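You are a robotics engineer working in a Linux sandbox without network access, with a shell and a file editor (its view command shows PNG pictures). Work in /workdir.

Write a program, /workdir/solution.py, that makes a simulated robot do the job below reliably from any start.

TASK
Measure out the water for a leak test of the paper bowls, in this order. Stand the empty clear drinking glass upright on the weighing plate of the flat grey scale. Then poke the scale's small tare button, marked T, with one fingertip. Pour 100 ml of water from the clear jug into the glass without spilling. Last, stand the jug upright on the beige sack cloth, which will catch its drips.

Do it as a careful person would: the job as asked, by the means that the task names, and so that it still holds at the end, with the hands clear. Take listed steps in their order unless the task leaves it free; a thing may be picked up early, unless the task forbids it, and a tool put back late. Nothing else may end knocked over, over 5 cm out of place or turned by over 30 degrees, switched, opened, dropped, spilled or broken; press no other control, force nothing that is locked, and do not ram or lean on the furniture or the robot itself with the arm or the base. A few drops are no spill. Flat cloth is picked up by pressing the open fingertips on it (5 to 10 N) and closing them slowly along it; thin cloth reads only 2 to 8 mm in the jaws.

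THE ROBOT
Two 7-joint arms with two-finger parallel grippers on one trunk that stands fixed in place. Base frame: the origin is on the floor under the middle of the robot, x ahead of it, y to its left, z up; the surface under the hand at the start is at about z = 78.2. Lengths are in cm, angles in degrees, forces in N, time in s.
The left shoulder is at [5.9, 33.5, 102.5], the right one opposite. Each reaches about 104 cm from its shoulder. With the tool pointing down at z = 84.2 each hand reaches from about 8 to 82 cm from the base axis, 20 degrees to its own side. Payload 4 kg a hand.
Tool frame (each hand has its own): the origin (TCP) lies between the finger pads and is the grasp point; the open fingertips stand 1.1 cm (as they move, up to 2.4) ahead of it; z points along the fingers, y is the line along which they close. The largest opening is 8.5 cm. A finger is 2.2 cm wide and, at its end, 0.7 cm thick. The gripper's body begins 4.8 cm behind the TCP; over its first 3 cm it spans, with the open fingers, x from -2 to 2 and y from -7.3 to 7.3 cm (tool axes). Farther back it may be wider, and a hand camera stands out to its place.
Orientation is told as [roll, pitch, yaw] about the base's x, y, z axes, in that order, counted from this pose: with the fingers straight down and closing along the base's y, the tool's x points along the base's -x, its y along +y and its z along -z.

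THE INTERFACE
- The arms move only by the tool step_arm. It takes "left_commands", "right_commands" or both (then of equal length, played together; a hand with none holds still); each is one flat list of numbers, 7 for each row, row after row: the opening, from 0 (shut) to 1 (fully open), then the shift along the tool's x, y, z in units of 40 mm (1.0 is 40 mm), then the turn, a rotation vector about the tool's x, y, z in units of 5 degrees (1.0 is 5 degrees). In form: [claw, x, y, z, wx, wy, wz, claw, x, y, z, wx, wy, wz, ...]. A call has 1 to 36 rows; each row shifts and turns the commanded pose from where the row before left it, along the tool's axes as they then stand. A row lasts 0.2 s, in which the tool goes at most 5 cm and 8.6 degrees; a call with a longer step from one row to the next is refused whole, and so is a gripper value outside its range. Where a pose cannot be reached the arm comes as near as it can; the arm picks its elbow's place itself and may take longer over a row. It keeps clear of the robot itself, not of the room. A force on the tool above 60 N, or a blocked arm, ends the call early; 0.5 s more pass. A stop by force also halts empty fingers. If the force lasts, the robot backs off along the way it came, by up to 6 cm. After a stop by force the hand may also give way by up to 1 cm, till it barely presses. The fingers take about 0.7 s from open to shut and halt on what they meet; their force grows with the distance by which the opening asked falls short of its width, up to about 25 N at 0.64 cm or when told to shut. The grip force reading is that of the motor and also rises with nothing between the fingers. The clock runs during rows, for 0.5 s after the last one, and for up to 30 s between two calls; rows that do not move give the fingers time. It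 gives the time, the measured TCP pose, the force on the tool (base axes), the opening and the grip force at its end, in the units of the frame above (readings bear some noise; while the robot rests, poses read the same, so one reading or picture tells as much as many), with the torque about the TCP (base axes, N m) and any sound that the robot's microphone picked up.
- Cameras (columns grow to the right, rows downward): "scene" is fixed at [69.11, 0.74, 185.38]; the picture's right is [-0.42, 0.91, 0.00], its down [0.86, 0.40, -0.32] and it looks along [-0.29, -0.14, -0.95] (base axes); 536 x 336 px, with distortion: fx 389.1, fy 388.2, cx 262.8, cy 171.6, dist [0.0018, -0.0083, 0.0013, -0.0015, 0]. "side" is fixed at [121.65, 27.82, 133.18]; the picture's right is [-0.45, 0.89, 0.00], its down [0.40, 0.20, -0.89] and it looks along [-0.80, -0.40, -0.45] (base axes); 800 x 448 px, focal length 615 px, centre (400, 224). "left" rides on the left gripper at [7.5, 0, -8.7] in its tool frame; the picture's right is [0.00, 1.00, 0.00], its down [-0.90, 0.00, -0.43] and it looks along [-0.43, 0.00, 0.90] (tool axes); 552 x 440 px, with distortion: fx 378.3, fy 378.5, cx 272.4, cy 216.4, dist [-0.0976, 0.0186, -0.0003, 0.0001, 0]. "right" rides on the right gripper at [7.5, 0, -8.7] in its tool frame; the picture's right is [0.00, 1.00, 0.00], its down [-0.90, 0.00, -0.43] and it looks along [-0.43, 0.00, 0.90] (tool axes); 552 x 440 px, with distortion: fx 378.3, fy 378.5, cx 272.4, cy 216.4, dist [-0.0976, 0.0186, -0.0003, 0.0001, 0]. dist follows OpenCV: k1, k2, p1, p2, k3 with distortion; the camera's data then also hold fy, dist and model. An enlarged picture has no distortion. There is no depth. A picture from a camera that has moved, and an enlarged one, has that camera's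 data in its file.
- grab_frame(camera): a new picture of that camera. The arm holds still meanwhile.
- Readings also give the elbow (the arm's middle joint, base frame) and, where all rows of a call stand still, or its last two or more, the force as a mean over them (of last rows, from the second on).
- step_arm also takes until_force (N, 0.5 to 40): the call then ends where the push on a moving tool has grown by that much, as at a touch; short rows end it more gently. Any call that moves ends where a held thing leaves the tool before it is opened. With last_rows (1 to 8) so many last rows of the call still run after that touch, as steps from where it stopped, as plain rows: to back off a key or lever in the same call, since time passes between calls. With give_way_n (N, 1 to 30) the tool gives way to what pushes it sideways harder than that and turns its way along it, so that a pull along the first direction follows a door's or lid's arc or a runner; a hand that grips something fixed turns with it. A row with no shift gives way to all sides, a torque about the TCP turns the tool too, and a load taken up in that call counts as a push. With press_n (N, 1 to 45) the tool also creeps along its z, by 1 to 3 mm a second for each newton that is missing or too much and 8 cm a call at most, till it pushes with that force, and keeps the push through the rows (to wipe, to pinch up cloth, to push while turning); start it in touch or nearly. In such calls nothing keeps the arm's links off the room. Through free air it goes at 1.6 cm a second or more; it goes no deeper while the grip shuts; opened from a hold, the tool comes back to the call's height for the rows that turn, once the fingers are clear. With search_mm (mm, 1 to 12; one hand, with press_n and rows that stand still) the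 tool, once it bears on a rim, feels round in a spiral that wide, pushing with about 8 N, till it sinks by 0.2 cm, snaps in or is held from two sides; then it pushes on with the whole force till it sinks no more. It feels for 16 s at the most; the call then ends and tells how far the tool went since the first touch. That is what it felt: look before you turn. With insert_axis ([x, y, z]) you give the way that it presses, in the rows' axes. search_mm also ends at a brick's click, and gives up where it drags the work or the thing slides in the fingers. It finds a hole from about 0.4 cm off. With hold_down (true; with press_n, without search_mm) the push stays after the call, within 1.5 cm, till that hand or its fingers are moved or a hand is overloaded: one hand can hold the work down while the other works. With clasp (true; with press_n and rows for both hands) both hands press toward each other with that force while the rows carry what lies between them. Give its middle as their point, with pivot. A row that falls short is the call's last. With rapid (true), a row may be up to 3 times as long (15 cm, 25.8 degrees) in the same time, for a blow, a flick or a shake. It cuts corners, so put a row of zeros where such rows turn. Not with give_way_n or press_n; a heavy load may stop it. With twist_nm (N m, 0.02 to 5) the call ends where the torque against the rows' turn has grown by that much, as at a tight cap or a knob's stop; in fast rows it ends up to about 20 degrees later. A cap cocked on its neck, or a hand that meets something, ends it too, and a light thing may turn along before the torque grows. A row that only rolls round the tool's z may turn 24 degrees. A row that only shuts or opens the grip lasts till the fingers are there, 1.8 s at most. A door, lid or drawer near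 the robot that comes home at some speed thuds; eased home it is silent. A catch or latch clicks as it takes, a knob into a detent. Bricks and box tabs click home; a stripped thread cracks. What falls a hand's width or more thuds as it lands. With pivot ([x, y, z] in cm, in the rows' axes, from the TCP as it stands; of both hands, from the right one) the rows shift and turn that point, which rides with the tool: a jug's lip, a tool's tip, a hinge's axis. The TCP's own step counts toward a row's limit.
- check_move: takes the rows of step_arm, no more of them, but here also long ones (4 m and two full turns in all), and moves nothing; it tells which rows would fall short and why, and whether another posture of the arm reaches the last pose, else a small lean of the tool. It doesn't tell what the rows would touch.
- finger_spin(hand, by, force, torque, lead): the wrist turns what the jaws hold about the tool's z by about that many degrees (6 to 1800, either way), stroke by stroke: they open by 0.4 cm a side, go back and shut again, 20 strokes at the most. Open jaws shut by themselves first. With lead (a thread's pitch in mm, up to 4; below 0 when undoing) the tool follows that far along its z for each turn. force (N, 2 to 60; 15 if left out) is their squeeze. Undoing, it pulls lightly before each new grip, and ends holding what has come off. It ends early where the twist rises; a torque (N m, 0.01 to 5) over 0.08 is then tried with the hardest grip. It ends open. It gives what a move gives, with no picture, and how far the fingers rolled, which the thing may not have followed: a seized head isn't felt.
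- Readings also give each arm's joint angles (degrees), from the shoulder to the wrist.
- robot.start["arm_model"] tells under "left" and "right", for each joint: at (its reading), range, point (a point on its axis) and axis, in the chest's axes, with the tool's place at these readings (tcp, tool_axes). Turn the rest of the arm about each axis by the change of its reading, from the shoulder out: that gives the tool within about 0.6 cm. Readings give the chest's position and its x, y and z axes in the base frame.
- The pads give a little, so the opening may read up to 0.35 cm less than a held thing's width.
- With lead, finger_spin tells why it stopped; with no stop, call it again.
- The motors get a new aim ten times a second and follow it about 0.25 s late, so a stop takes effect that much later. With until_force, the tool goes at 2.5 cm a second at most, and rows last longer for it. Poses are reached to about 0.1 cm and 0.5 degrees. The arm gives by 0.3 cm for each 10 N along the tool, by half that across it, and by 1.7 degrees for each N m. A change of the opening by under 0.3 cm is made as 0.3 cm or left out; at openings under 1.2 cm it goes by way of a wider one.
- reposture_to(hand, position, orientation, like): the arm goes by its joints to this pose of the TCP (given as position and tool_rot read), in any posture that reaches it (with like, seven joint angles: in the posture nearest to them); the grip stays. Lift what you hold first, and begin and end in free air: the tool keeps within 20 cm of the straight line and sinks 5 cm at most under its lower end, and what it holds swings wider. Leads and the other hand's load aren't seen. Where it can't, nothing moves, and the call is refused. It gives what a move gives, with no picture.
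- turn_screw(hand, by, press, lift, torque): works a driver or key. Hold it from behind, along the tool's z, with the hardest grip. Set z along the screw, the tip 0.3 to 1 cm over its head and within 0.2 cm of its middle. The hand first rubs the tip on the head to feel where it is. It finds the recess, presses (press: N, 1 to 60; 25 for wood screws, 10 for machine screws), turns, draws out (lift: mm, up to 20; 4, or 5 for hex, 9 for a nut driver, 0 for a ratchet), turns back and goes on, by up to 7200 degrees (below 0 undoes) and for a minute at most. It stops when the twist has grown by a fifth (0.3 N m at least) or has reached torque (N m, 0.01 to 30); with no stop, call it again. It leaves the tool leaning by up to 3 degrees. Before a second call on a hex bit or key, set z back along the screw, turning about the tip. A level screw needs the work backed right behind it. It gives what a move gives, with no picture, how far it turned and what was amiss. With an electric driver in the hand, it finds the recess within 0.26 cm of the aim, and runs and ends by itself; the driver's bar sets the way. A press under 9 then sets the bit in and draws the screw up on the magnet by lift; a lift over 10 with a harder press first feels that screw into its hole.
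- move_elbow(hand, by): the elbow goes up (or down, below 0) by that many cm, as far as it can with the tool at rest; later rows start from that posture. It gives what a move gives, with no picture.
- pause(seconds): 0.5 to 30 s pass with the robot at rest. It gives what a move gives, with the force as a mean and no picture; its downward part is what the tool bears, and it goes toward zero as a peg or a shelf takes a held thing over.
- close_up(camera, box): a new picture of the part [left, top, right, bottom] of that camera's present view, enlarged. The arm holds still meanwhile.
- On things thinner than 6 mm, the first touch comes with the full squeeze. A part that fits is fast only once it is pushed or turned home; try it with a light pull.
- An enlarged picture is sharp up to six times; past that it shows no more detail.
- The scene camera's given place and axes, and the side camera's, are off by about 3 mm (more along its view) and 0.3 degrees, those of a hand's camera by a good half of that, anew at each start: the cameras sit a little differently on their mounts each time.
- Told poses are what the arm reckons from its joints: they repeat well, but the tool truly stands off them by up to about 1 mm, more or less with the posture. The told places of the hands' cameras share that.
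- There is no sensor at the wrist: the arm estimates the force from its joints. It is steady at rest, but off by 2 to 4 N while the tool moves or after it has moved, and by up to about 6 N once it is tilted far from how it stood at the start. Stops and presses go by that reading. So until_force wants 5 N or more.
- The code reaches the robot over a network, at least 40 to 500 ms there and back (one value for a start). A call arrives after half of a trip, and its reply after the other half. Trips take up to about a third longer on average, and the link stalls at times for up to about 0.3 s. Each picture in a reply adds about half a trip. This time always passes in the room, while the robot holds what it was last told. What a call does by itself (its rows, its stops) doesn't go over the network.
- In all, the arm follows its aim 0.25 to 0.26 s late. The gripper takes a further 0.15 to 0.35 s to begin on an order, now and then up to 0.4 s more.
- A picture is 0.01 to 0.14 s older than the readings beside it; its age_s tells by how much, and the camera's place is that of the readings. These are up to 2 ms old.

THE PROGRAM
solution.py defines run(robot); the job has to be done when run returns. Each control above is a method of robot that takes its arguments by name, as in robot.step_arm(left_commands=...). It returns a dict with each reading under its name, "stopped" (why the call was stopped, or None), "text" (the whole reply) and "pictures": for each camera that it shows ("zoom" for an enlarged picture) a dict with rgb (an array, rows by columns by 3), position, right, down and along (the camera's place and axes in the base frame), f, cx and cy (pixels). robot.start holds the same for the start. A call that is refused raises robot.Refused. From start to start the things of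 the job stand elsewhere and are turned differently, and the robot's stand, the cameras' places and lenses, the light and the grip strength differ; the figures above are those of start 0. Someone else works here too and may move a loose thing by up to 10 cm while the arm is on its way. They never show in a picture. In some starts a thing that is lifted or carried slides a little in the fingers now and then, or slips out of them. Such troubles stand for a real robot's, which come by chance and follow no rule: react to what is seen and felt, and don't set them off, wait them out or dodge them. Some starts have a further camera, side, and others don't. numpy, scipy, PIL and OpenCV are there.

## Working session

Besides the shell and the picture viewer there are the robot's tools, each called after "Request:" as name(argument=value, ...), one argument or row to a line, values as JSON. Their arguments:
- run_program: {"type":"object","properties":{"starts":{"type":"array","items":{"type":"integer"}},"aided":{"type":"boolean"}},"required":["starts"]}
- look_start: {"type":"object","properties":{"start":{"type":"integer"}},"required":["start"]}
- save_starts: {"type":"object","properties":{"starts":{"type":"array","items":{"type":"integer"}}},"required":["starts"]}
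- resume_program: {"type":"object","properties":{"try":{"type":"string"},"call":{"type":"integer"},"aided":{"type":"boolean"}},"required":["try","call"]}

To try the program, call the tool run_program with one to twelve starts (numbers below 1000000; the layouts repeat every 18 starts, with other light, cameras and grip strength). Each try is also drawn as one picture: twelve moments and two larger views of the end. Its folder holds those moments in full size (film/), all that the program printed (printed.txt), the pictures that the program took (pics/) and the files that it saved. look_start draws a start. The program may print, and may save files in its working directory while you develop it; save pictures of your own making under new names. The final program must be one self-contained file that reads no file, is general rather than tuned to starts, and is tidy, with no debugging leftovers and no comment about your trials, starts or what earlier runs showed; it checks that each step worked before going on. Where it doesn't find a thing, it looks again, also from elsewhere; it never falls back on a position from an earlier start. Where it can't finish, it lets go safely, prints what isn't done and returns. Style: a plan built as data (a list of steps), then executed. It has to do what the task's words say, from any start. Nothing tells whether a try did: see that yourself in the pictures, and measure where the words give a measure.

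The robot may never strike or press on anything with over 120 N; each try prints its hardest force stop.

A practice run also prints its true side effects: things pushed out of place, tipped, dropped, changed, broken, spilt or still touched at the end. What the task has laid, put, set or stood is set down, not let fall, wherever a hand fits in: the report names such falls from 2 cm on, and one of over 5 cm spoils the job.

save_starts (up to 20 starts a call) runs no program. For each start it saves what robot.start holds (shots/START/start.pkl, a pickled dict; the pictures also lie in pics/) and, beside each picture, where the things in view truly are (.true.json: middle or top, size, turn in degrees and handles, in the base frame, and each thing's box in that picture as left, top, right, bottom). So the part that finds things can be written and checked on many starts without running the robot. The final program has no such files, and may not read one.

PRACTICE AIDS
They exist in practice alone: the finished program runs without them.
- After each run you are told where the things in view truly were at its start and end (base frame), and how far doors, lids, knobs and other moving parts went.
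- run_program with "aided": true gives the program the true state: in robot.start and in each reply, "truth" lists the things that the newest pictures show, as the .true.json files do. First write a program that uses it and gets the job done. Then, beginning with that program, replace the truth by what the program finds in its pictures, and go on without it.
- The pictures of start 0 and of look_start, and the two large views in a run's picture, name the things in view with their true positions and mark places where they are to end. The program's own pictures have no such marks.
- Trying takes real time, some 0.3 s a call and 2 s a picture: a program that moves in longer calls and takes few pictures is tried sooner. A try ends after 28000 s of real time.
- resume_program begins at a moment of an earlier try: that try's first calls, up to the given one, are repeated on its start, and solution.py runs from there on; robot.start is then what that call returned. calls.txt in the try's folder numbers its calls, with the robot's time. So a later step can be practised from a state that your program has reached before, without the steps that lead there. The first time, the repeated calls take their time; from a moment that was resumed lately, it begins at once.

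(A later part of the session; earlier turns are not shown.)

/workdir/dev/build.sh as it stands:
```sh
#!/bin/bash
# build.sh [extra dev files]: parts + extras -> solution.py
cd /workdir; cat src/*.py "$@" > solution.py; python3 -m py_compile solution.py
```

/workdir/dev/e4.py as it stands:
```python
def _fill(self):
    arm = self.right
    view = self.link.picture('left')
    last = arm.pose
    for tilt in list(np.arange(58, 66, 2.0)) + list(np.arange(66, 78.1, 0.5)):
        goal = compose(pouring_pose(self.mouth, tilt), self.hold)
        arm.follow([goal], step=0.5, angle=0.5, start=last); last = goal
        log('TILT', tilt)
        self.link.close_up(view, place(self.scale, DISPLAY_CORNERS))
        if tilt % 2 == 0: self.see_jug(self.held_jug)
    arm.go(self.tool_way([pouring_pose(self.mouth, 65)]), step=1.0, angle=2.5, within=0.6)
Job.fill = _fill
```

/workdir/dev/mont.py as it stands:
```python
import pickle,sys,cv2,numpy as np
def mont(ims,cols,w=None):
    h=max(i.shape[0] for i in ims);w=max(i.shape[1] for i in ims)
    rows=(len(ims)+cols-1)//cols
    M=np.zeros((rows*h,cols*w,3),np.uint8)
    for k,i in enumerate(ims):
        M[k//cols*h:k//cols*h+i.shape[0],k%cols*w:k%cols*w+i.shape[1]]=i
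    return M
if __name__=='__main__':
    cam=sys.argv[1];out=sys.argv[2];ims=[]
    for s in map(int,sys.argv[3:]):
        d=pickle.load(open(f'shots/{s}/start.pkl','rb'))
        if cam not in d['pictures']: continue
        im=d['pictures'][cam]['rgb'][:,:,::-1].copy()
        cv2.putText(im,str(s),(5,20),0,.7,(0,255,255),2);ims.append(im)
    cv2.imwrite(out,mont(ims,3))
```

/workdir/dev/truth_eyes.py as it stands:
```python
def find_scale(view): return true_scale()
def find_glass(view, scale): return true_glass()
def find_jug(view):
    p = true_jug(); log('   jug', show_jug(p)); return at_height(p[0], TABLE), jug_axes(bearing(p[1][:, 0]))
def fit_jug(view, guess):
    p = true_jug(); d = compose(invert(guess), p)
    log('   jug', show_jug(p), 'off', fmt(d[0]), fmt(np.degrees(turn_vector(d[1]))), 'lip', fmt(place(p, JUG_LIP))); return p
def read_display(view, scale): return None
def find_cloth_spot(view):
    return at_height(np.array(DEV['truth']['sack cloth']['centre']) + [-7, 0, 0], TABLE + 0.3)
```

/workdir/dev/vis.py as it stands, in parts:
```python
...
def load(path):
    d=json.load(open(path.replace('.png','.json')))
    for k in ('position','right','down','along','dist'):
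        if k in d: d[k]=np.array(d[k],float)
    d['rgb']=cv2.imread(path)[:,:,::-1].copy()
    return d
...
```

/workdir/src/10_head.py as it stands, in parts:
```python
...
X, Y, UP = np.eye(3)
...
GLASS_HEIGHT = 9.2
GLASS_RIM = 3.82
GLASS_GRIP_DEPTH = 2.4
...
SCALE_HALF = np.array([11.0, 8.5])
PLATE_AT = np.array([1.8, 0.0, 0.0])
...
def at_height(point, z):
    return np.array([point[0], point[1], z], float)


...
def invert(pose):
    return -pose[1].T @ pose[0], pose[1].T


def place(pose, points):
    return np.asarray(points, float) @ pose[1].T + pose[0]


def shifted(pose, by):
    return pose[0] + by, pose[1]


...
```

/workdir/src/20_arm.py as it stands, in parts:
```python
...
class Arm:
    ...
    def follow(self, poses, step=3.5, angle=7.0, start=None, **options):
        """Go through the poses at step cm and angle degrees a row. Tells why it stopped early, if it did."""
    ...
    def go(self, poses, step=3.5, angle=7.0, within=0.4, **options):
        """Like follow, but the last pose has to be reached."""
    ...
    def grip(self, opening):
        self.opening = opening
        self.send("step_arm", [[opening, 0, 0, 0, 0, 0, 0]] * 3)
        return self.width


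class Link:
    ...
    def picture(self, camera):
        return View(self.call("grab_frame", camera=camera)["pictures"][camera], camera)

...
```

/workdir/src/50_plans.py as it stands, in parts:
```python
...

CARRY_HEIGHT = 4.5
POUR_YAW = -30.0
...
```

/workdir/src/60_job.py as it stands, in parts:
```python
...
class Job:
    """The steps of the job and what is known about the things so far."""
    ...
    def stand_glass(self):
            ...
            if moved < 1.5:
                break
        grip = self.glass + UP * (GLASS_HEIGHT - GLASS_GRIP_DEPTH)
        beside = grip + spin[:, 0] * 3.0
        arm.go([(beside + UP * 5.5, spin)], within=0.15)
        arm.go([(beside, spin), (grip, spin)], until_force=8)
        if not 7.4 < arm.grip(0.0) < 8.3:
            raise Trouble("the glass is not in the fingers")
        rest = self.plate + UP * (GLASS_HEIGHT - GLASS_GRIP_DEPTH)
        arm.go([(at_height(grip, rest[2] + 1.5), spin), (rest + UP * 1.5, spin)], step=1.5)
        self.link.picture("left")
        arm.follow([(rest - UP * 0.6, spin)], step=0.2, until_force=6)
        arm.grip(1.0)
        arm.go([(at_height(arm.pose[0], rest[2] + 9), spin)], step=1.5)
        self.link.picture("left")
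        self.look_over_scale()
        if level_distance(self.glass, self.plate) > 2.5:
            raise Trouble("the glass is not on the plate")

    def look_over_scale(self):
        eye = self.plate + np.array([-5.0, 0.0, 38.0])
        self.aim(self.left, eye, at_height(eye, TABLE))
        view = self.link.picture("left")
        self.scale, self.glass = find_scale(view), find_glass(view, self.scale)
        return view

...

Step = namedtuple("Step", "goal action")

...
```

View /workdir/runs/012_start6/film.png

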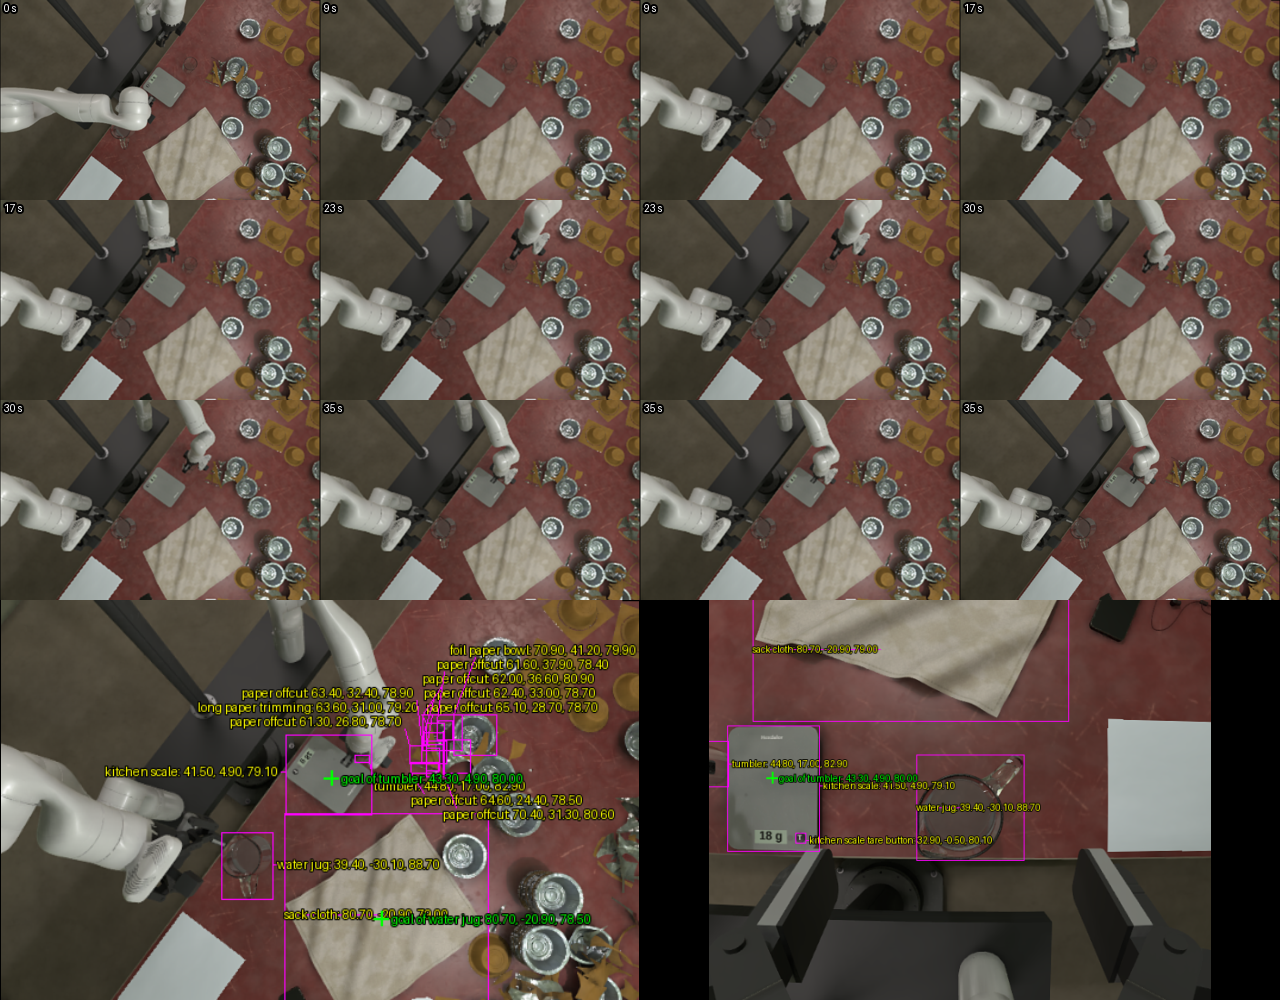

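```bash
cd /workdir; python3 - <<'E'
p='/workdir/src/60_job.py'
s=open(p).read()
a=s.index("        rest = self.plate + UP * (GLASS_HEIGHT"); b=s.index("        arm.follow([(rest - UP * 0.6")
s=s[:a]+'''        rest = self.plate + UP * (GLASS_HEIGHT - GLASS_GRIP_DEPTH)
        edge = beside_scale(self.scale, grip, GLASS_RIM + 1.5)
        arm.go([(grip + UP * 1.5, spin), (edge + UP * 1.5, spin)], step=0.7)
        self.link.picture("left")
        arm.go([(at_height(edge, rest[2] + 1.2), spin), (rest + UP * 1.2, spin)], step=0.7)
        self.link.picture("left")
'''+s[b:]
s=s.replace('''    def look_over_scale(self):''','''    def leave_glass(self):
        arm = self.left
        self.link.picture("left")
        if arm.width > 7:
            arm.follow([shifted(arm.pose, -UP * 4)], step=0.2, until_force=6)
            arm.grip(1.0)
        arm.follow([shifted(arm.pose, UP * 8)], step=1.0)
        arm.grip(1.0)

    def look_over_scale(self):''')
a=s.index("Step = namedtuple")
s=s[:a]+'''Step = namedtuple("Step", "goal action recover tries")

PLAN = [
    Step("make room", Job.make_room, None, 2),
    Step("stand the glass on the weighing plate", Job.stand_glass, Job.leave_glass, 5),
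    Step("poke the tare button", Job.tare, None, 1),
    Step("look at the cloth", Job.look_at_cloth, None, 1),
    Step("take the jug", Job.take_jug, None, 1),
    Step("pour 100 ml into the glass", Job.pour, None, 1),
    Step("stand the jug on the cloth", Job.stand_jug, None, 1),
    Step("clear the hands", Job.clear_hands, None, 1),
]


def carry_out(job, step):
    for _ in range(step.tries):
        try:
            step.action(job)
            return True
        except Trouble as trouble:
            print(f"Trouble ({step.goal}): {trouble}")
            if step.recover:
                step.recover(job)
    return False


def run(robot):
    job = Job(robot)
    for index, step in enumerate(PLAN):
        if not carry_out(job, step):
            print("Not done: " + "; ".join(left.goal for left in PLAN[index:]))
            return
'''
open(p,'w').write(s)
p='/workdir/src/50_plans.py'
s=open(p).read()
s=s.replace('''CARRY_HEIGHT = 4.5''','''def beside_scale(scale, point, gap):
    """Where the straight way from a point to the weighing plate comes within gap of the scale."""
    plate = at_height(place(scale, PLATE_AT), point[2])
    for share in np.linspace(0, 1, 100):
        now = point + (plate - point) * share
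        if np.linalg.norm(np.maximum(np.abs(place(invert(scale), now)[:2]) - SCALE_HALF, 0)) < gap:
            break
    return now


CARRY_HEIGHT = 4.5''')
open(p,'w').write(s)
E
dev/build.sh dev/hooks.py dev/truth_eyes.py dev/e4.py
```

```text
(no output)
```

Request:
run_program(
  starts=[6],
  aided=true,
)

```text
start 6: the program ran to its end; ended at 126 s after 64 calls; force stops 0; side effects: none; picture: runs/013_start6/film.png
truly, at the start (base frame, cm): tumbler middle [46.4, 24.0, 82.8], turned 112.0 degrees; kitchen scale pan top [43.3, 5.0, 80.0], turned -90.0 degrees; kitchen scale tare button middle [32.9, -0.5, 80.1], slid to -0.0 (shut 0.0, open 0.2); water jug middle [39.4, -30.1, 88.7], turned -47.0 degrees; sack cloth middle [80.7, -20.9, 79.0], its own corners [[69.3, 10.0, 78.3], [54.2, -34.8, 78.5], [91.3, -52.5, 79.4], [107.5, -4.9, 78.8]], 94% lying open; kitchen scale middle [41.5, 5.0, 79.1], turned -90.0 degrees
truly, at the end (base frame, cm): tumbler middle [43.2, 4.9, 84.6], turned 111.0 degrees; kitchen scale pan top [43.3, 5.0, 80.0], turned -90.0 degrees; kitchen scale tare button middle [32.9, -0.5, 80.1], slid to -0.0 (shut 0.0, open 0.2); water jug middle [67.4, -6.5, 88.8], turned -27.0 degrees; sack cloth middle [81.0, -20.8, 78.9], its own corners [[71.1, 10.8, 78.7], [54.1, -35.2, 78.5], [91.2, -52.4, 80.0], [108.5, -5.3, 78.7]], 96% lying open; foil paper bowl middle [89.1, 8.6, 79.9], turned -80.0 degrees; kitchen scale middle [41.5, 5.0, 79.1], turned -90.0 degrees; paper offcut middle [64.6, 24.4, 78.5], turned -86.0 degrees; paper offcut middle [61.3, 26.8, 78.7], turned -89.0 degrees; paper offcut middle [65.1, 28.7, 78.7], turned -90.0 degrees
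truly, parts that move: kitchen scale tare button slides from 0 (shut) to 2 (open) mm: -0 at the start, -0 to 2 on the way, -0 at the end
Trouble (pour 100 ml into the glass): the right hand did not get there: stopped in row 6 (right hand): the held thing left the tool; the commanded pose is now the measured one
Not done: pour 100 ml into the glass; stand the jug on the cloth; clear the hands
```

```bash
cd /workdir; sed -n '12,200p' runs/013_start6/log.txt | cut -c1-220
```

```text
12 step_arm carry_out>stand_glass>grip l t31.7 [46.4 24.0 85.1] [0 0 -180] F [0.1 1.0 -0.8] w 7.88 q [15 28 4 110 -3 42 -9]  
13 step_arm carry_out>stand_glass>go l t34.4 [45.5 18.8 86.5] [-0 -0 -180] F [0.5 1.7 -2.7] w 7.88 q [23 28 4 107 -2 45 -18]  
14 grab_frame left _run_code>carry_out>stand_glass
15 step_arm carry_out>stand_glass>go l t40.3 [43.2 5.0 88.1] [0 0 -180] F [0.6 0.2 -2.2] w 7.88 q [39 31 3 97 -2 52 -35]  
16 grab_frame left _run_code>carry_out>stand_glass
17 step_arm _run_code>carry_out>stand_glass l t43.2 [43.3 5.0 86.9] [0 0 -180] F [0.0 -0.3 -0.6] w 7.88 q [39 32 3 98 -2 50 -35] stopped in row 9 (left hand): the force on the tool changed by as much as was asked; the co
18 step_arm carry_out>stand_glass>grip l t44.9 [43.3 5.0 86.9] [0 0 -180] F [0.2 -0.4 1.2] w 8.51 q [39 32 3 98 -2 50 -35]  
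19 step_arm carry_out>stand_glass>go l t46.8 [43.3 5.0 95.8] [0 0 -180] F [-0.8 0.0 -0.1] w 8.51 q [39 26 3 90 -2 64 -36]  
20 grab_frame left _run_code>carry_out>stand_glass
21 step_arm look_over_scale>aim>rise l t49.0 [43.4 5.1 113.0] [0 0 -180] F [0.2 -0.9 -0.4] w 8.51 q [38 21 3 65 -1 94 -36]  
22 reposture_to aim>begin>swing l t51.8 [35.2 5.0 106.9] [0 26 180] F [-0.5 -0.3 0.0] w 8.51 q [58 3 -2 105 25 61 -70]  
23 grab_frame left carry_out>stand_glass>look_over_scale
24 reposture_to tare>begin>swing l t62.5 [31.8 3.6 112.3] [12 0 15] F [0.5 0.8 -0.3] w 8.51 q [58 19 8 71 2 101 116]  
25 check_move every row is in reach
26 step_arm carry_out>tare>go l t64.7 [31.8 3.7 94.3] [12 -0 15] F [-0.5 2.3 1.0] w 8.51 q [58 25 8 95 2 71 114]  
27 grab_frame left _run_code>carry_out>tare
28 step_arm carry_out>tare>go l t66.5 [31.8 3.6 83.1] [12 -0 15] F [0.1 0.6 -0.1] w 8.51 q [58 35 8 104 1 53 114]  
29 grab_frame left _run_code>carry_out>tare
30 step_arm _run_code>carry_out>tare l t69.7 [31.9 3.4 81.8] [11 0 15] F [0.8 0.2 4.4] w 8.61 q [57 36 7 105 0 49 114]  
31 grab_frame left _run_code>carry_out>tare
32 step_arm carry_out>tare>go l t71.6 [31.7 3.6 94.2] [12 0 15] F [-0.7 0.8 0.6] w 8.51 q [58 25 8 96 2 71 114]  
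33 step_arm look_over_scale>aim>rise l t73.5 [31.8 3.5 113.0] [12 0 15] F [0.0 -0.1 0.5] w 8.51 q [58 19 8 69 2 103 116]  
34 reposture_to aim>begin>swing l t76.5 [38.3 8.0 106.9] [0 26 90] F [0.6 0.9 1.0] w 8.51 q [24 6 4 102 -27 66 81]  
35 grab_frame left carry_out>tare>look_over_scale
36 close_up left carry_out>tare>weigh
37 reposture_to aim>begin>swing r t80.6 [65.0 -22.1 128.9] [0 25 -180] F [-2.5 -2.4 0.3] w 8.51 q [14 30 2 24 4 100 -10]  
38 grab_frame right carry_out>look_at_cloth>search
39 reposture_to aim>begin>swing r t84.5 [36.9 -28.0 127.9] [-0 26 -180] F [-0.6 -0.5 -0.6] w 8.51 q [14 -14 -1 81 6 89 -13]  
40 grab_frame right take_jug>look_for_jug>search
   jug [37.9 -28.5 78.2] ypr [-46.5 0.0 -0.1]
41 step_arm watch>aim>rise l t86.0 [38.3 8.0 113.0] [0 26 90] F [1.2 0.7 -0.4] w 8.51 q [24 4 4 92 -25 76 75]  
42 reposture_to aim>begin>swing l t90.2 [31.0 23.0 118.9] [66 13 -154] F [-0.6 0.5 0.1] w 8.51 q [-47 -17 6 128 -59 98 42]  
43 reposture_to take_jug>begin>swing r t97.2 [44.0 -39.3 110.7] [12 -13 30] F [-0.3 -0.8 -0.3] w 8.51 q [-17 10 8 87 -18 86 -122]  
44 check_move every row is in reach
45 step_arm carry_out>take_jug>grip r t99.3 [44.0 -39.3 110.7] [12 -13 30] F [-0.3 -0.8 -0.3] w 4.28 q [-17 10 8 87 -18 86 -122]  
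46 grab_frame right _run_code>carry_out>take_jug
47 step_arm carry_out>take_jug>go r t101.0 [41.6 -41.1 102.7] [15 -26 28] F [-1.3 -2.1 -1.3] w 4.28 q [-32 10 7 108 -32 71 -97]  
48 grab_frame right _run_code>carry_out>take_jug
49 grab_frame left carry_out>take_jug>see_jug
50 close_up left carry_out>take_jug>see_jug
   jug [37.9 -28.5 78.2] ypr [-46.5 0.0 -0.1] off [0.0 0.0 0.0] [-0.1 0.0 0.0] lip [33.4 -23.8 99.2]
51 step_arm carry_out>take_jug>go r t103.4 [41.1 -40.0 92.8] [19 -37 27] F [-2.4 -1.4 1.9] w 4.28 q [-46 21 -1 123 -49 58 -66]  
52 step_arm carry_out>take_jug>go r t106.4 [44.9 -36.0 91.7] [19 -37 27] F [-2.4 -4.4 -1.2] w 4.28 q [-39 23 -4 123 -55 51 -69]  
53 step_arm carry_out>take_jug>grip r t108.5 [44.9 -35.9 91.7] [18 -37 28] F [-0.2 -1.1 -1.9] w 1.63 q [-39 23 -4 124 -56 50 -68]  
54 step_arm carry_out>take_jug>go r t110.5 [44.8 -36.0 94.3] [19 -37 27] F [-2.2 -0.5 -16.0] w 1.88 q [-38 20 -3 121 -52 54 -74]  
55 grab_frame left take_jug>measure_hold>see_jug
56 close_up left take_jug>measure_hold>see_jug
   jug [38.2 -29.4 80.2] ypr [-42.0 -2.7 -2.9] off [0.7 -0.2 -0.5] [-2.7 -2.9 4.4] lip [33.3 -23.5 100.9]
57 step_arm carry_out>take_jug>go r t118.5 [68.3 -10.8 96.2] [25 -39 35] F [-3.3 -0.6 -15.0] w 2.07 q [-2 42 -7 78 -48 53 -111]  
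58 grab_frame left take_jug>measure_hold>see_jug
59 close_up left take_jug>measure_hold>see_jug
   jug [60.2 -6.0 82.3] ypr [-24.1 -2.9 -0.6] off [0.9 -1.1 -0.5] [-0.9 -3.8 5.9] lip [53.4 -2.7 102.9]
60 step_arm aim>begin>swing l t120.9 [32.6 25.2 115.6] [50 26 -153] F [-1.3 -0.1 0.1] w 8.51 q [-49 -26 1 129 -55 84 44]  
61 step_arm carry_out>pour>go r t123.0 [67.9 -10.8 96.2] [27 -38 28] F [-4.5 -2.2 -11.2] w 1.73 q [-2 40 -7 82 -51 49 -113]  
62 grab_frame left pour>measure_hold>see_jug
63 close_up left pour>measure_hold>see_jug
   jug [65.4 -6.7 80.2] ypr [-21.9 -21.7 0.6] off [5.5 1.1 -2.5] [2.3 -20.7 7.8] lip [52.6 -1.7 97.3]
64 step_arm carry_out>pour>go r t125.7 [67.9 -11.7 97.1] [37 -31 18] F [-1.1 -2.0 -2.1] w 0.0 q [-4 42 -6 78 -51 56 -124] stopped in row 6 (right hand): the held thing left the tool; the commanded pose is now the measure
```

View /workdir/runs/013_start6/film.png

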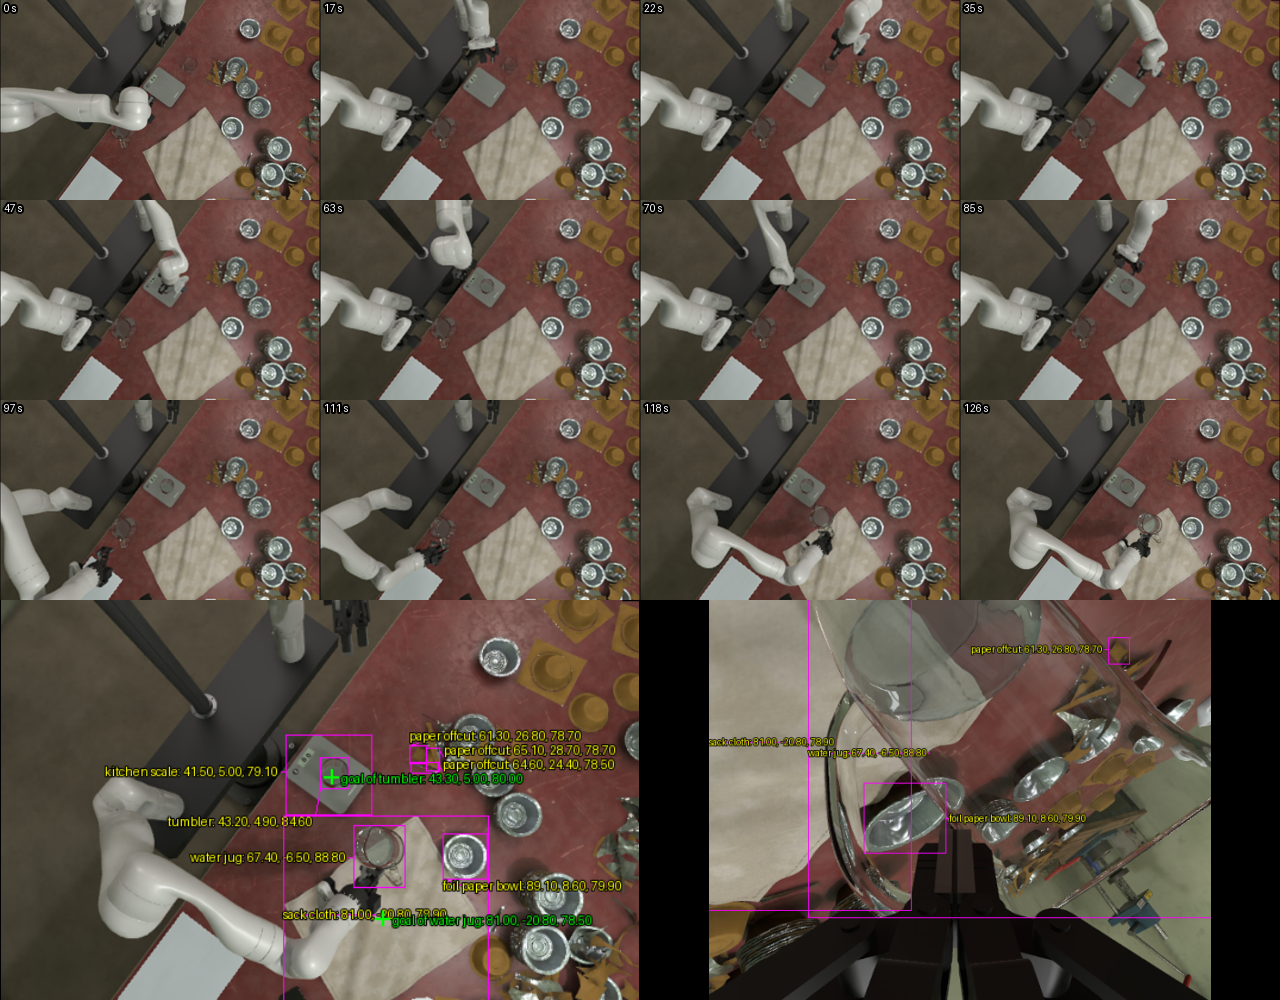

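Request:
run_program(
  starts=[3,16],
  aided=true,
)

```text
start 3: the program ran to its end; ended at 272 s after 175 calls; force stops 0; side effects: none; picture: runs/014_start3/film.png
truly, at the start (base frame, cm): tumbler middle [30.0, 43.5, 82.8], turned -149.0 degrees; kitchen scale pan top [38.3, 0.0, 80.0], turned -90.0 degrees; kitchen scale tare button middle [27.9, -5.5, 80.1], slid to -0.0 (shut 0.0, open 0.2); water jug middle [34.0, -34.0, 88.7], turned -35.0 degrees; sack cloth middle [75.7, -25.9, 79.0], its own corners [[64.3, 5.0, 78.3], [49.2, -39.8, 78.5], [86.3, -57.5, 79.4], [102.5, -9.9, 78.8]], 94% lying open; kitchen scale middle [36.5, 0.0, 79.1], turned -90.0 degrees
truly, at the end (base frame, cm): tumbler middle [38.3, 0.0, 84.6], turned -149.0 degrees; kitchen scale pan top [38.3, 0.0, 80.0], turned -90.0 degrees; kitchen scale tare button middle [27.9, -5.5, 80.1], slid to -0.0 (shut 0.0, open 0.2); water jug middle [70.5, -27.0, 88.8], turned -29.0 degrees; sack cloth middle [75.5, -26.0, 78.8], its own corners [[64.4, 5.1, 78.3], [48.7, -41.0, 78.5], [86.3, -57.4, 79.4], [102.7, -9.9, 78.8]], 96% lying open; mobile phone middle [71.7, -62.8, 78.6], turned -114.0 degrees
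truly, parts that move: kitchen scale tare button slides from 0 (shut) to 2 (open) mm: -0 at the start, -0 to 2 on the way, -0 at the end

start 16: the program ran to its end; ended at 188 s after 160 calls; force stops 0; side effects: jug is still touched; picture: runs/014_start16/film.png
truly, at the start (base frame, cm): tumbler middle [48.4, 26.7, 82.8], turned 180.0 degrees; kitchen scale pan top [48.3, 10.0, 80.0], turned -90.0 degrees; kitchen scale tare button middle [37.9, 4.5, 80.1], slid to -0.0 (shut 0.0, open 0.2); water jug middle [41.4, -19.4, 88.7], turned -45.0 degrees; sack cloth middle [85.7, -15.9, 79.0], its own corners [[74.3, 15.0, 78.3], [59.2, -29.9, 78.5], [96.3, -47.5, 79.4], [112.5, 0.1, 78.8]], 94% lying open; kitchen scale middle [46.5, 10.0, 79.1], turned -90.0 degrees
truly, at the end (base frame, cm): tumbler middle [48.4, 10.0, 84.6], turned 180.0 degrees; kitchen scale pan top [48.3, 10.0, 80.0], turned -90.0 degrees; kitchen scale tare button middle [37.9, 4.5, 80.1], slid to -0.0 (shut 0.0, open 0.2); water jug middle [79.7, -17.2, 88.9], turned -45.0 degrees; sack cloth middle [85.4, -16.1, 78.8], its own corners [[74.3, 15.0, 78.3], [58.6, -31.1, 78.5], [96.2, -47.5, 79.4], [112.6, 0.1, 78.8]], 96% lying open; mobile phone middle [81.7, -52.8, 78.6], turned -114.0 degrees; wide flat bag middle [113.1, -37.2, 78.3], its own corners [[106.1, -29.7, 78.4], [103.8, -45.0, 78.3], [121.8, -48.5, 78.5], [122.9, -31.8, 78.4]], 100% lying open; earphone plug middle [88.1, -57.0, 78.6], turned -114.0 degrees; long paper trimming middle [119.1, -23.1, 78.7], its own corners [[111.4, -25.1, 78.2], [119.5, -30.6, 78.3], [122.0, -30.2, 78.3], [126.8, -15.0, 79.4]], 100% lying open; narrow flat bag middle [116.4, -36.7, 78.2], its own corners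 [[107.2, -32.6, 78.3], [105.2, -43.4, 78.2], [126.8, -43.9, 78.2], [125.0, -29.2, 78.3]], 100% lying open; foil paper bowl middle [117.7, -5.9, 79.9], turned -90.0 degrees; foil paper bowl middle [94.1, 13.6, 79.9], turned -80.0 degrees; earphone cord middle [80.7, -62.5, 78.3]; paper offcut middle [113.5, 4.5, 78.4], turned -156.0 degrees; paper offcut middle [123.9, -28.1, 78.6], turned -89.0 degrees; earbud middle [82.3, -63.7, 78.8], turned -95.0 degrees
truly, parts that move: kitchen scale tare button slides from 0 (shut) to 2 (open) mm: -0 at the start, -0 to 2 on the way, -0 at the end
Trouble (stand the jug on the cloth): the right hand did not get there: stopped in row 1 (right hand): the arm was blocked; the commanded pose is now the measured one
Not done: stand the jug on the cloth; clear the hands
```

```bash
cd /workdir; for r in 014_start3 014_start16; do echo == $r; sed -n '/take_jug>grip/,$p' runs/$r/log.txt | grep -v -e close_up -e grab_frame -e _fill -e TILT | cut -c1-200 | sed 's/carry_out>//; s/step_arm //' | tail -n +4; done
cat > dev/data.py <<'E'
import sys, json, glob, os
sys.path.insert(0,'/workdir/dev')
import numpy as np, cv2
from mont import mont
def loadpic(path):
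    d=json.load(open(path.replace('.png','.json')))
    d['rgb']=cv2.imread(path)[:,:,::-1].copy(); d['path']=path
    return d
def pics(run):
    run=run if run.startswith('/') else '/workdir/runs/'+run
    meta=json.load(open(run+'/pics.json')); out=[]
    for m in meta:
        f=glob.glob(run+'/pics/%03d_*.png'%m['n'])
        if f: m['path']=f[0]; m['run']=os.path.basename(run); out.append(m)
    return out
E
cd dev; python3 - <<'E'
from data import *
ims=[]
for r in ('014_start3','014_start16'):
    for m in pics(r):
        if m['name']=='close_up' and m['who'].endswith('_fill'):
            im=cv2.imread(m['path']); im=cv2.resize(im,(150,int(150*im.shape[0]/im.shape[1]))); cv2.putText(im,'%d %.1f'%(m['n'],m['clock']),(2,12),0,.4,(0,255,255),1); ims.append(im)
print(len(ims),ims[0].shape)
cv2.imwrite('a.png',mont(ims,10))
E
```

```text
== 014_start3
52 take_jug>go r t124.7 [37.7 -43.3 92.9] [19 -37 39] F [0.0 -2.1 -0.4] w 4.25 q [-45 25 7 116 -41 69 -57]  
53 take_jug>go r t127.9 [40.6 -38.6 91.7] [19 -37 39] F [0.8 -2.9 -1.2] w 4.2 q [-39 25 4 119 -46 63 -60]  
54 take_jug>grip r t129.8 [40.6 -38.5 91.6] [18 -38 39] F [0.1 1.9 -1.3] w 1.65 q [-40 25 4 120 -46 62 -59]  
55 take_jug>go r t131.9 [40.5 -38.6 94.3] [19 -37 38] F [0.9 0.1 -14.8] w 1.76 q [-38 22 5 117 -44 67 -65]  
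   jug [32.1 -33.7 80.8] ypr [-27.8 -0.4 -2.2] off [0.5 -0.7 -0.2] [-2.0 -1.1 6.9] lip [26.6 -29.8 101.7]
58 take_jug>go r t139.7 [63.2 -15.4 95.9] [22 -38 35] F [0.8 -0.7 -16.1] w 1.8 q [-5 35 -4 92 -53 50 -101]  
   jug [54.9 -9.8 82.4] ypr [-29.1 -0.3 0.0] off [0.0 -0.2 -0.1] [0.0 -0.9 0.8] lip [49.1 -6.5 103.3]
61 reposture_to aim>begin>swing l t144.6 [28.5 18.7 117.2] [36 -2 -123] F [-1.8 -0.4 -0.1] w 8.51 q [26 -33 0 115 -7 62 -82]  
62 pour>go r t146.6 [63.5 -15.5 96.2] [22 -38 34] F [-0.2 -0.8 -16.1] w 1.8 q [-5 35 -3 91 -53 50 -103]  
   jug [55.3 -9.7 82.8] ypr [-29.8 0.2 0.0] off [0.1 0.1 -0.0] [0.1 -0.1 0.1] lip [49.7 -6.5 103.8]
65 pour>go r t151.4 [61.3 -14.3 101.2] [-10 -45 55] F [0.1 -0.5 -15.9] w 1.8 q [-1 20 -9 108 -61 24 -84]  
   jug [58.8 -11.8 84.8] ypr [-29.1 -24.8 0.5] off [0.0 0.0 0.0] [1.0 -0.1 0.8] lip [45.8 -4.8 101.2]
68 pour>go r t157.3 [55.7 -10.9 102.5] [-39 -43 74] F [-1.4 -1.8 -14.0] w 1.61 q [47 12 28 128 -152 16 5]  
   jug [57.4 -10.6 85.8] ypr [-32.9 -41.0 1.0] off [-1.0 0.2 0.8] [-1.3 4.4 -2.2] lip [41.5 -0.7 97.4]
71 pour>go r t161.7 [52.4 -9.2 102.7] [-56 -37 88] F [-2.5 -3.4 -14.6] w 1.56 q [86 19 63 139 -172 31 24]  
   jug [57.5 -11.1 86.9] ypr [-30.1 -55.6 -0.0] off [-0.0 -0.0 0.0] [-0.0 0.0 -0.2] lip [39.3 -0.6 93.3]
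   jug [57.8 -11.6 87.3] ypr [-32.1 -57.7 -0.0] off [-0.1 -0.1 0.1] [-1.6 0.7 -1.0] lip [39.8 -0.3 93.0]
   jug [57.9 -11.7 87.9] ypr [-31.2 -59.6 -0.8] off [-0.1 -0.4 0.1] [-1.9 0.6 -0.5] lip [39.8 -0.4 92.9]
   jug [58.5 -11.3 88.5] ypr [-30.5 -61.9 1.9] off [-0.0 0.4 0.1] [1.7 0.6 -0.1] lip [39.5 -0.9 92.7]
   jug [58.7 -10.8 89.0] ypr [-26.8 -63.9 1.7] off [-0.1 0.9 0.1] [4.7 0.5 1.5] lip [39.0 -1.6 92.4]
   jug [58.0 -12.0 89.5] ypr [-33.7 -65.2 -0.0] off [-0.2 -0.4 0.2] [-3.4 1.0 -1.4] lip [39.8 0.1 92.4]
   jug [58.5 -11.2 90.1] ypr [-26.9 -67.5 -0.0] off [-0.1 0.5 0.2] [2.8 0.8 1.3] lip [39.0 -1.3 92.1]
   jug [55.7 -14.3 90.5] ypr [-54.8 -68.9 0.3] off [-0.5 -3.4 1.0] [-22.6 1.2 -8.7] lip [43.0 3.5 92.0]
   jug [55.7 -14.3 90.5] ypr [-54.8 -68.9 0.3] off [-0.5 -3.5 0.9] [-22.5 1.2 -8.6] lip [43.0 3.5 92.0]
   jug [55.7 -14.3 90.5] ypr [-54.8 -68.9 0.3] off [-0.5 -3.5 0.9] [-22.5 1.2 -8.6] lip [43.0 3.5 92.0]
   jug [55.7 -14.3 90.5] ypr [-54.8 -68.9 0.3] off [-0.5 -3.5 0.9] [-22.5 1.2 -8.6] lip [43.0 3.5 92.0]
   jug [55.7 -14.3 90.5] ypr [-54.8 -68.9 0.3] off [-0.5 -3.5 0.9] [-22.5 1.2 -8.6] lip [43.0 3.5 92.0]
156 pour>go r t241.6 [63.4 -15.5 96.0] [17 -40 38] F [-1.0 -0.7 -15.9] w 1.72 q [23 37 39 95 -75 66 -86]  
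   jug [55.8 -10.3 82.0] ypr [-30.0 -3.4 -1.5] off [0.9 -0.2 -0.6] [-1.4 -3.7 0.1] lip [49.4 -5.9 102.6]
159 aim>begin>swing l t245.8 [34.3 18.4 121.9] [20 -37 -73] F [-2.3 0.0 1.3] w 8.51 q [10 -26 3 107 -23 65 -118]  
160 stand_jug>go r t249.8 [76.8 -31.9 95.9] [22 -40 35] F [0.1 -1.2 -14.7] w 1.76 q [-4 58 37 51 -75 88 -100]  
   jug [68.5 -26.2 82.5] ypr [-28.9 0.3 -0.3] off [-0.1 -0.3 0.0] [-0.4 0.5 1.2] lip [63.0 -23.0 103.5]
163 stand_jug>set_jug_down>go r t253.4 [76.7 -31.8 93.1] [22 -40 35] F [0.4 -1.6 -15.3] w 1.76 q [-3 60 38 53 -77 87 -96]  
   jug [68.6 -26.1 79.7] ypr [-29.1 -0.7 0.0] off [0.2 0.1 -0.1] [0.1 -1.2 -0.3] lip [62.7 -22.8 100.6]
166 stand_jug>set_jug_down r t258.0 [76.8 -31.9 91.8] [22 -40 35] F [1.9 -1.0 -11.9] w 1.76 q [-4 61 37 54 -78 86 -95]  
   jug [68.7 -26.0 78.3] ypr [-29.2 -0.3 0.7] off [0.1 0.2 -0.1] [0.7 -0.5 -0.4] lip [62.8 -23.0 99.3]
169 stand_jug>set_jug_down>grip r t261.9 [76.7 -32.0 91.4] [22 -41 35] F [0.8 -0.7 -1.0] w 4.31 q [-3 61 37 55 -78 85 -93]  
170 stand_jug>set_jug_down>go r t264.9 [69.7 -40.6 94.9] [22 -41 35] F [1.1 -0.2 -2.7] w 4.31 q [-10 54 39 63 -73 93 -85]  
171 stand_jug>set_jug_down>go r t266.9 [59.6 -38.5 108.8] [17 -31 38] F [0.3 0.0 -1.2] w 4.29 q [0 34 48 70 -57 99 -95]  
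   jug [68.5 -25.9 78.3] ypr [-28.9 0.2 -0.0] off [-0.1 0.2 -0.1] [-0.1 -0.1 -0.0] lip [62.9 -22.8 99.3]
174 stand_jug>set_jug_down>grip r t270.3 [59.7 -38.5 108.8] [17 -31 38] F [0.2 0.1 -0.6] w 8.51 q [0 35 48 70 -57 99 -95]  
175 clear_hands>rise r t271.6 [59.7 -38.5 113.0] [17 -31 38] F [0.1 -0.4 -2.3] w 8.51 q [-1 34 47 63 -57 104 -100]  
== 014_start16
51 take_jug>go r t100.5 [43.4 -29.1 92.8] [19 -37 28] F [0.2 -1.9 0.7] w 4.24 q [-34 18 -9 129 -59 46 -72]  
52 take_jug>go r t103.4 [47.0 -25.2 91.8] [19 -37 28] F [-0.8 -6.5 0.5] w 4.2 q [-27 22 -12 127 -64 39 -75]  
53 take_jug>grip r t105.9 [47.0 -25.1 91.7] [17 -38 29] F [0.5 -1.6 -2.1] w 1.6 q [-27 21 -13 128 -67 37 -72]  
54 take_jug>go r t107.8 [47.1 -25.2 94.4] [20 -37 28] F [0.3 -1.1 -14.5] w 1.72 q [-26 18 -11 124 -60 43 -82]  
   jug [39.9 -18.2 80.9] ypr [-39.1 -0.3 -1.0] off [0.3 -0.1 -0.2] [-1.0 -1.3 5.7] lip [35.0 -13.7 101.9]
57 take_jug>go r t113.8 [73.5 -5.7 95.8] [21 -38 36] F [-1.2 -1.4 -13.4] w 1.76 q [5 48 -5 65 -43 52 -122]  
   jug [65.2 0.2 82.5] ypr [-29.7 0.8 -0.0] off [-0.0 -0.3 0.1] [-0.3 0.5 0.8] lip [59.8 3.2 103.6]
60 aim>begin>swing l t115.7 [37.6 30.2 115.6] [50 26 -152] F [0.8 -3.0 0.4] w 8.52 q [-51 -15 -2 123 -56 81 48]  
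61 pour>go r t118.0 [73.3 -5.5 96.3] [21 -38 36] F [-0.5 0.7 -14.4] w 1.76 q [6 47 -4 66 -43 52 -122]  
   jug [65.4 0.3 82.7] ypr [-30.1 -0.7 0.0] off [0.2 0.0 -0.2] [-0.1 -1.0 -0.0] lip [59.6 3.7 103.6]
64 pour>go r t121.8 [71.3 -4.5 101.3] [-10 -44 57] F [0.9 -1.5 -13.9] w 1.72 q [14 33 -4 85 -40 26 -113]  
   jug [68.6 -1.9 84.9] ypr [-29.8 -23.9 -0.7] off [-0.2 -0.1 0.2] [-0.6 1.1 0.1] lip [56.2 5.5 101.5]
67 pour>go r t125.2 [65.5 -1.1 102.4] [-40 -42 77] F [0.4 -2.3 -14.4] w 1.52 q [26 26 -4 105 -39 -7 -107]  
   jug [67.3 -1.1 85.7] ypr [-31.1 -41.8 -0.5] off [-0.8 -0.2 0.5] [-1.2 3.4 -0.8] lip [51.3 8.7 97.0]
70 pour>go r t128.2 [62.4 0.6 102.7] [-56 -37 89] F [1.3 -1.0 -13.9] w 1.52 q [36 26 -3 114 -38 -28 -104]  
   jug [67.7 -0.8 86.8] ypr [-29.0 -55.5 0.8] off [-0.1 0.5 0.2] [1.8 0.2 0.5] lip [49.3 9.2 93.4]
   jug [68.1 -1.2 87.4] ypr [-29.4 -57.8 -0.0] off [-0.0 -0.0 0.0] [0.0 0.3 0.3] lip [49.6 9.2 93.1]
   jug [68.1 -1.6 88.0] ypr [-32.6 -60.0 -0.0] off [-0.1 -0.3 0.0] [-2.7 0.3 -1.4] lip [50.1 10.0 92.8]
   jug [68.5 -1.2 88.5] ypr [-28.1 -61.9 0.0] off [-0.1 0.2 -0.0] [1.4 0.4 0.8] lip [49.4 9.0 92.7]
   jug [68.4 -1.4 89.1] ypr [-30.4 -63.9 0.5] off [0.1 -0.0 -0.0] [-0.2 0.2 -0.3] lip [49.6 9.4 92.5]
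   jug [68.2 -1.9 89.6] ypr [-33.3 -65.8 -0.0] off [-0.1 -0.5 0.0] [-3.2 0.3 -1.5] lip [49.9 10.1 92.3]
   jug [67.5 -2.8 90.2] ypr [-41.6 -67.6 0.4] off [-0.2 -1.7 0.2] [-10.7 0.6 -4.3] lip [51.0 11.6 92.2]
   jug [69.2 0.0 90.8] ypr [-21.4 -70.0 1.5] off [-0.0 1.6 0.2] [9.4 0.3 3.0] lip [48.5 7.5 91.9]
   jug [69.4 0.7 91.4] ypr [-17.4 -71.7 1.2] off [-0.2 2.3 0.3] [13.0 0.7 3.9] lip [48.3 6.8 91.8]
   jug [68.5 -1.7 92.2] ypr [-31.0 -74.0 0.0] off [-0.1 -0.2 0.0] [-1.2 0.6 -0.2] lip [49.7 9.6 91.7]
   jug [68.9 -0.9 92.8] ypr [-28.4 -75.9 2.3] off [-0.1 0.7 0.1] [3.6 0.6 0.5] lip [49.2 8.8 91.6]
   jug [68.7 -1.3 93.5] ypr [-30.6 -77.8 1.6] off [-0.1 0.1 0.1] [0.7 0.7 0.1] lip [49.5 9.3 91.6]
155 pour>go r t177.7 [73.5 -5.7 96.3] [16 -40 39] F [-0.5 -2.4 -12.0] w 1.64 q [6 46 -4 69 -44 48 -118]  
   jug [66.1 -0.5 82.2] ypr [-29.8 -3.7 -1.1] off [1.0 -0.4 -0.7] [-1.4 -3.6 0.1] lip [59.5 3.7 102.7]
158 reposture_to aim>begin>swing l t183.2 [42.6 27.9 120.6] [55 -11 -108] F [-0.1 -5.6 0.1] w 8.52 q [-26 -23 -1 119 -52 55 -33]  
159 stand_jug>go r t186.9 [84.8 -23.7 94.9] [22 -38 20] F [1.2 -1.4 -9.9] w 1.64 q [-6 58 2 45 -45 60 -128]  
160 stand_jug>go r t188.2 [84.5 -23.6 91.5] [24 -36 19] F [-0.4 -2.2 -11.1] w 1.64 q [-6 61 2 45 -45 60 -128] stopped in row 1 (right hand): the arm was blocked; the commanded pose 
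30 (120, 150, 3)
```

View /workdir/dev/a.png

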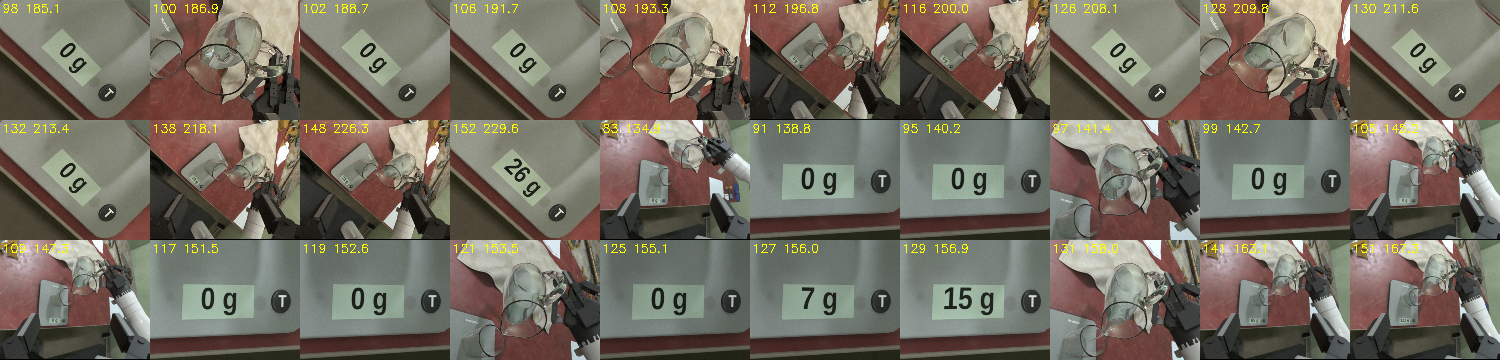

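```bash
cd /workdir/dev; python3 - <<'E'
s=open('data.py').read()
a=s.index("    for m in meta:")
s=s[:a]+'''    files=sorted((f for f in glob.glob(run+'/pics/*.png') if not os.path.basename(f).startswith('000_')),key=lambda f:int(os.path.basename(f).split('_')[0]))
    if len(files)!=len(meta): print('count differs',run,len(files),len(meta))
    for m,f in zip(meta,files):
        m['path']=f; m['run']=os.path.basename(run); out.append(m)
    return out
'''
open('data.py','w').write(s)
E
python3 - <<'E'
from data import *
ims=[]
for r in ('014_start3','014_start16'):
    L=[m for m in pics(r) if m['name']=='close_up' and m['who'].endswith('_fill')]
    tl=list(np.arange(58, 66, 2.0)) + list(np.arange(66, 78.1, 0.5))
    for m,t in list(zip(L,tl))[9:]:
            im=cv2.imread(m['path']); im=cv2.resize(im,(150,int(150*im.shape[0]/im.shape[1]))); cv2.putText(im,'%.1f t%.1f'%(t,m['clock']),(2,12),0,.45,(0,255,255),1); ims.append(im)
cv2.imwrite('a.png',mont(ims,10))
E
ls ../runs/014_start16/pics | wc -l
```

```text
176
```

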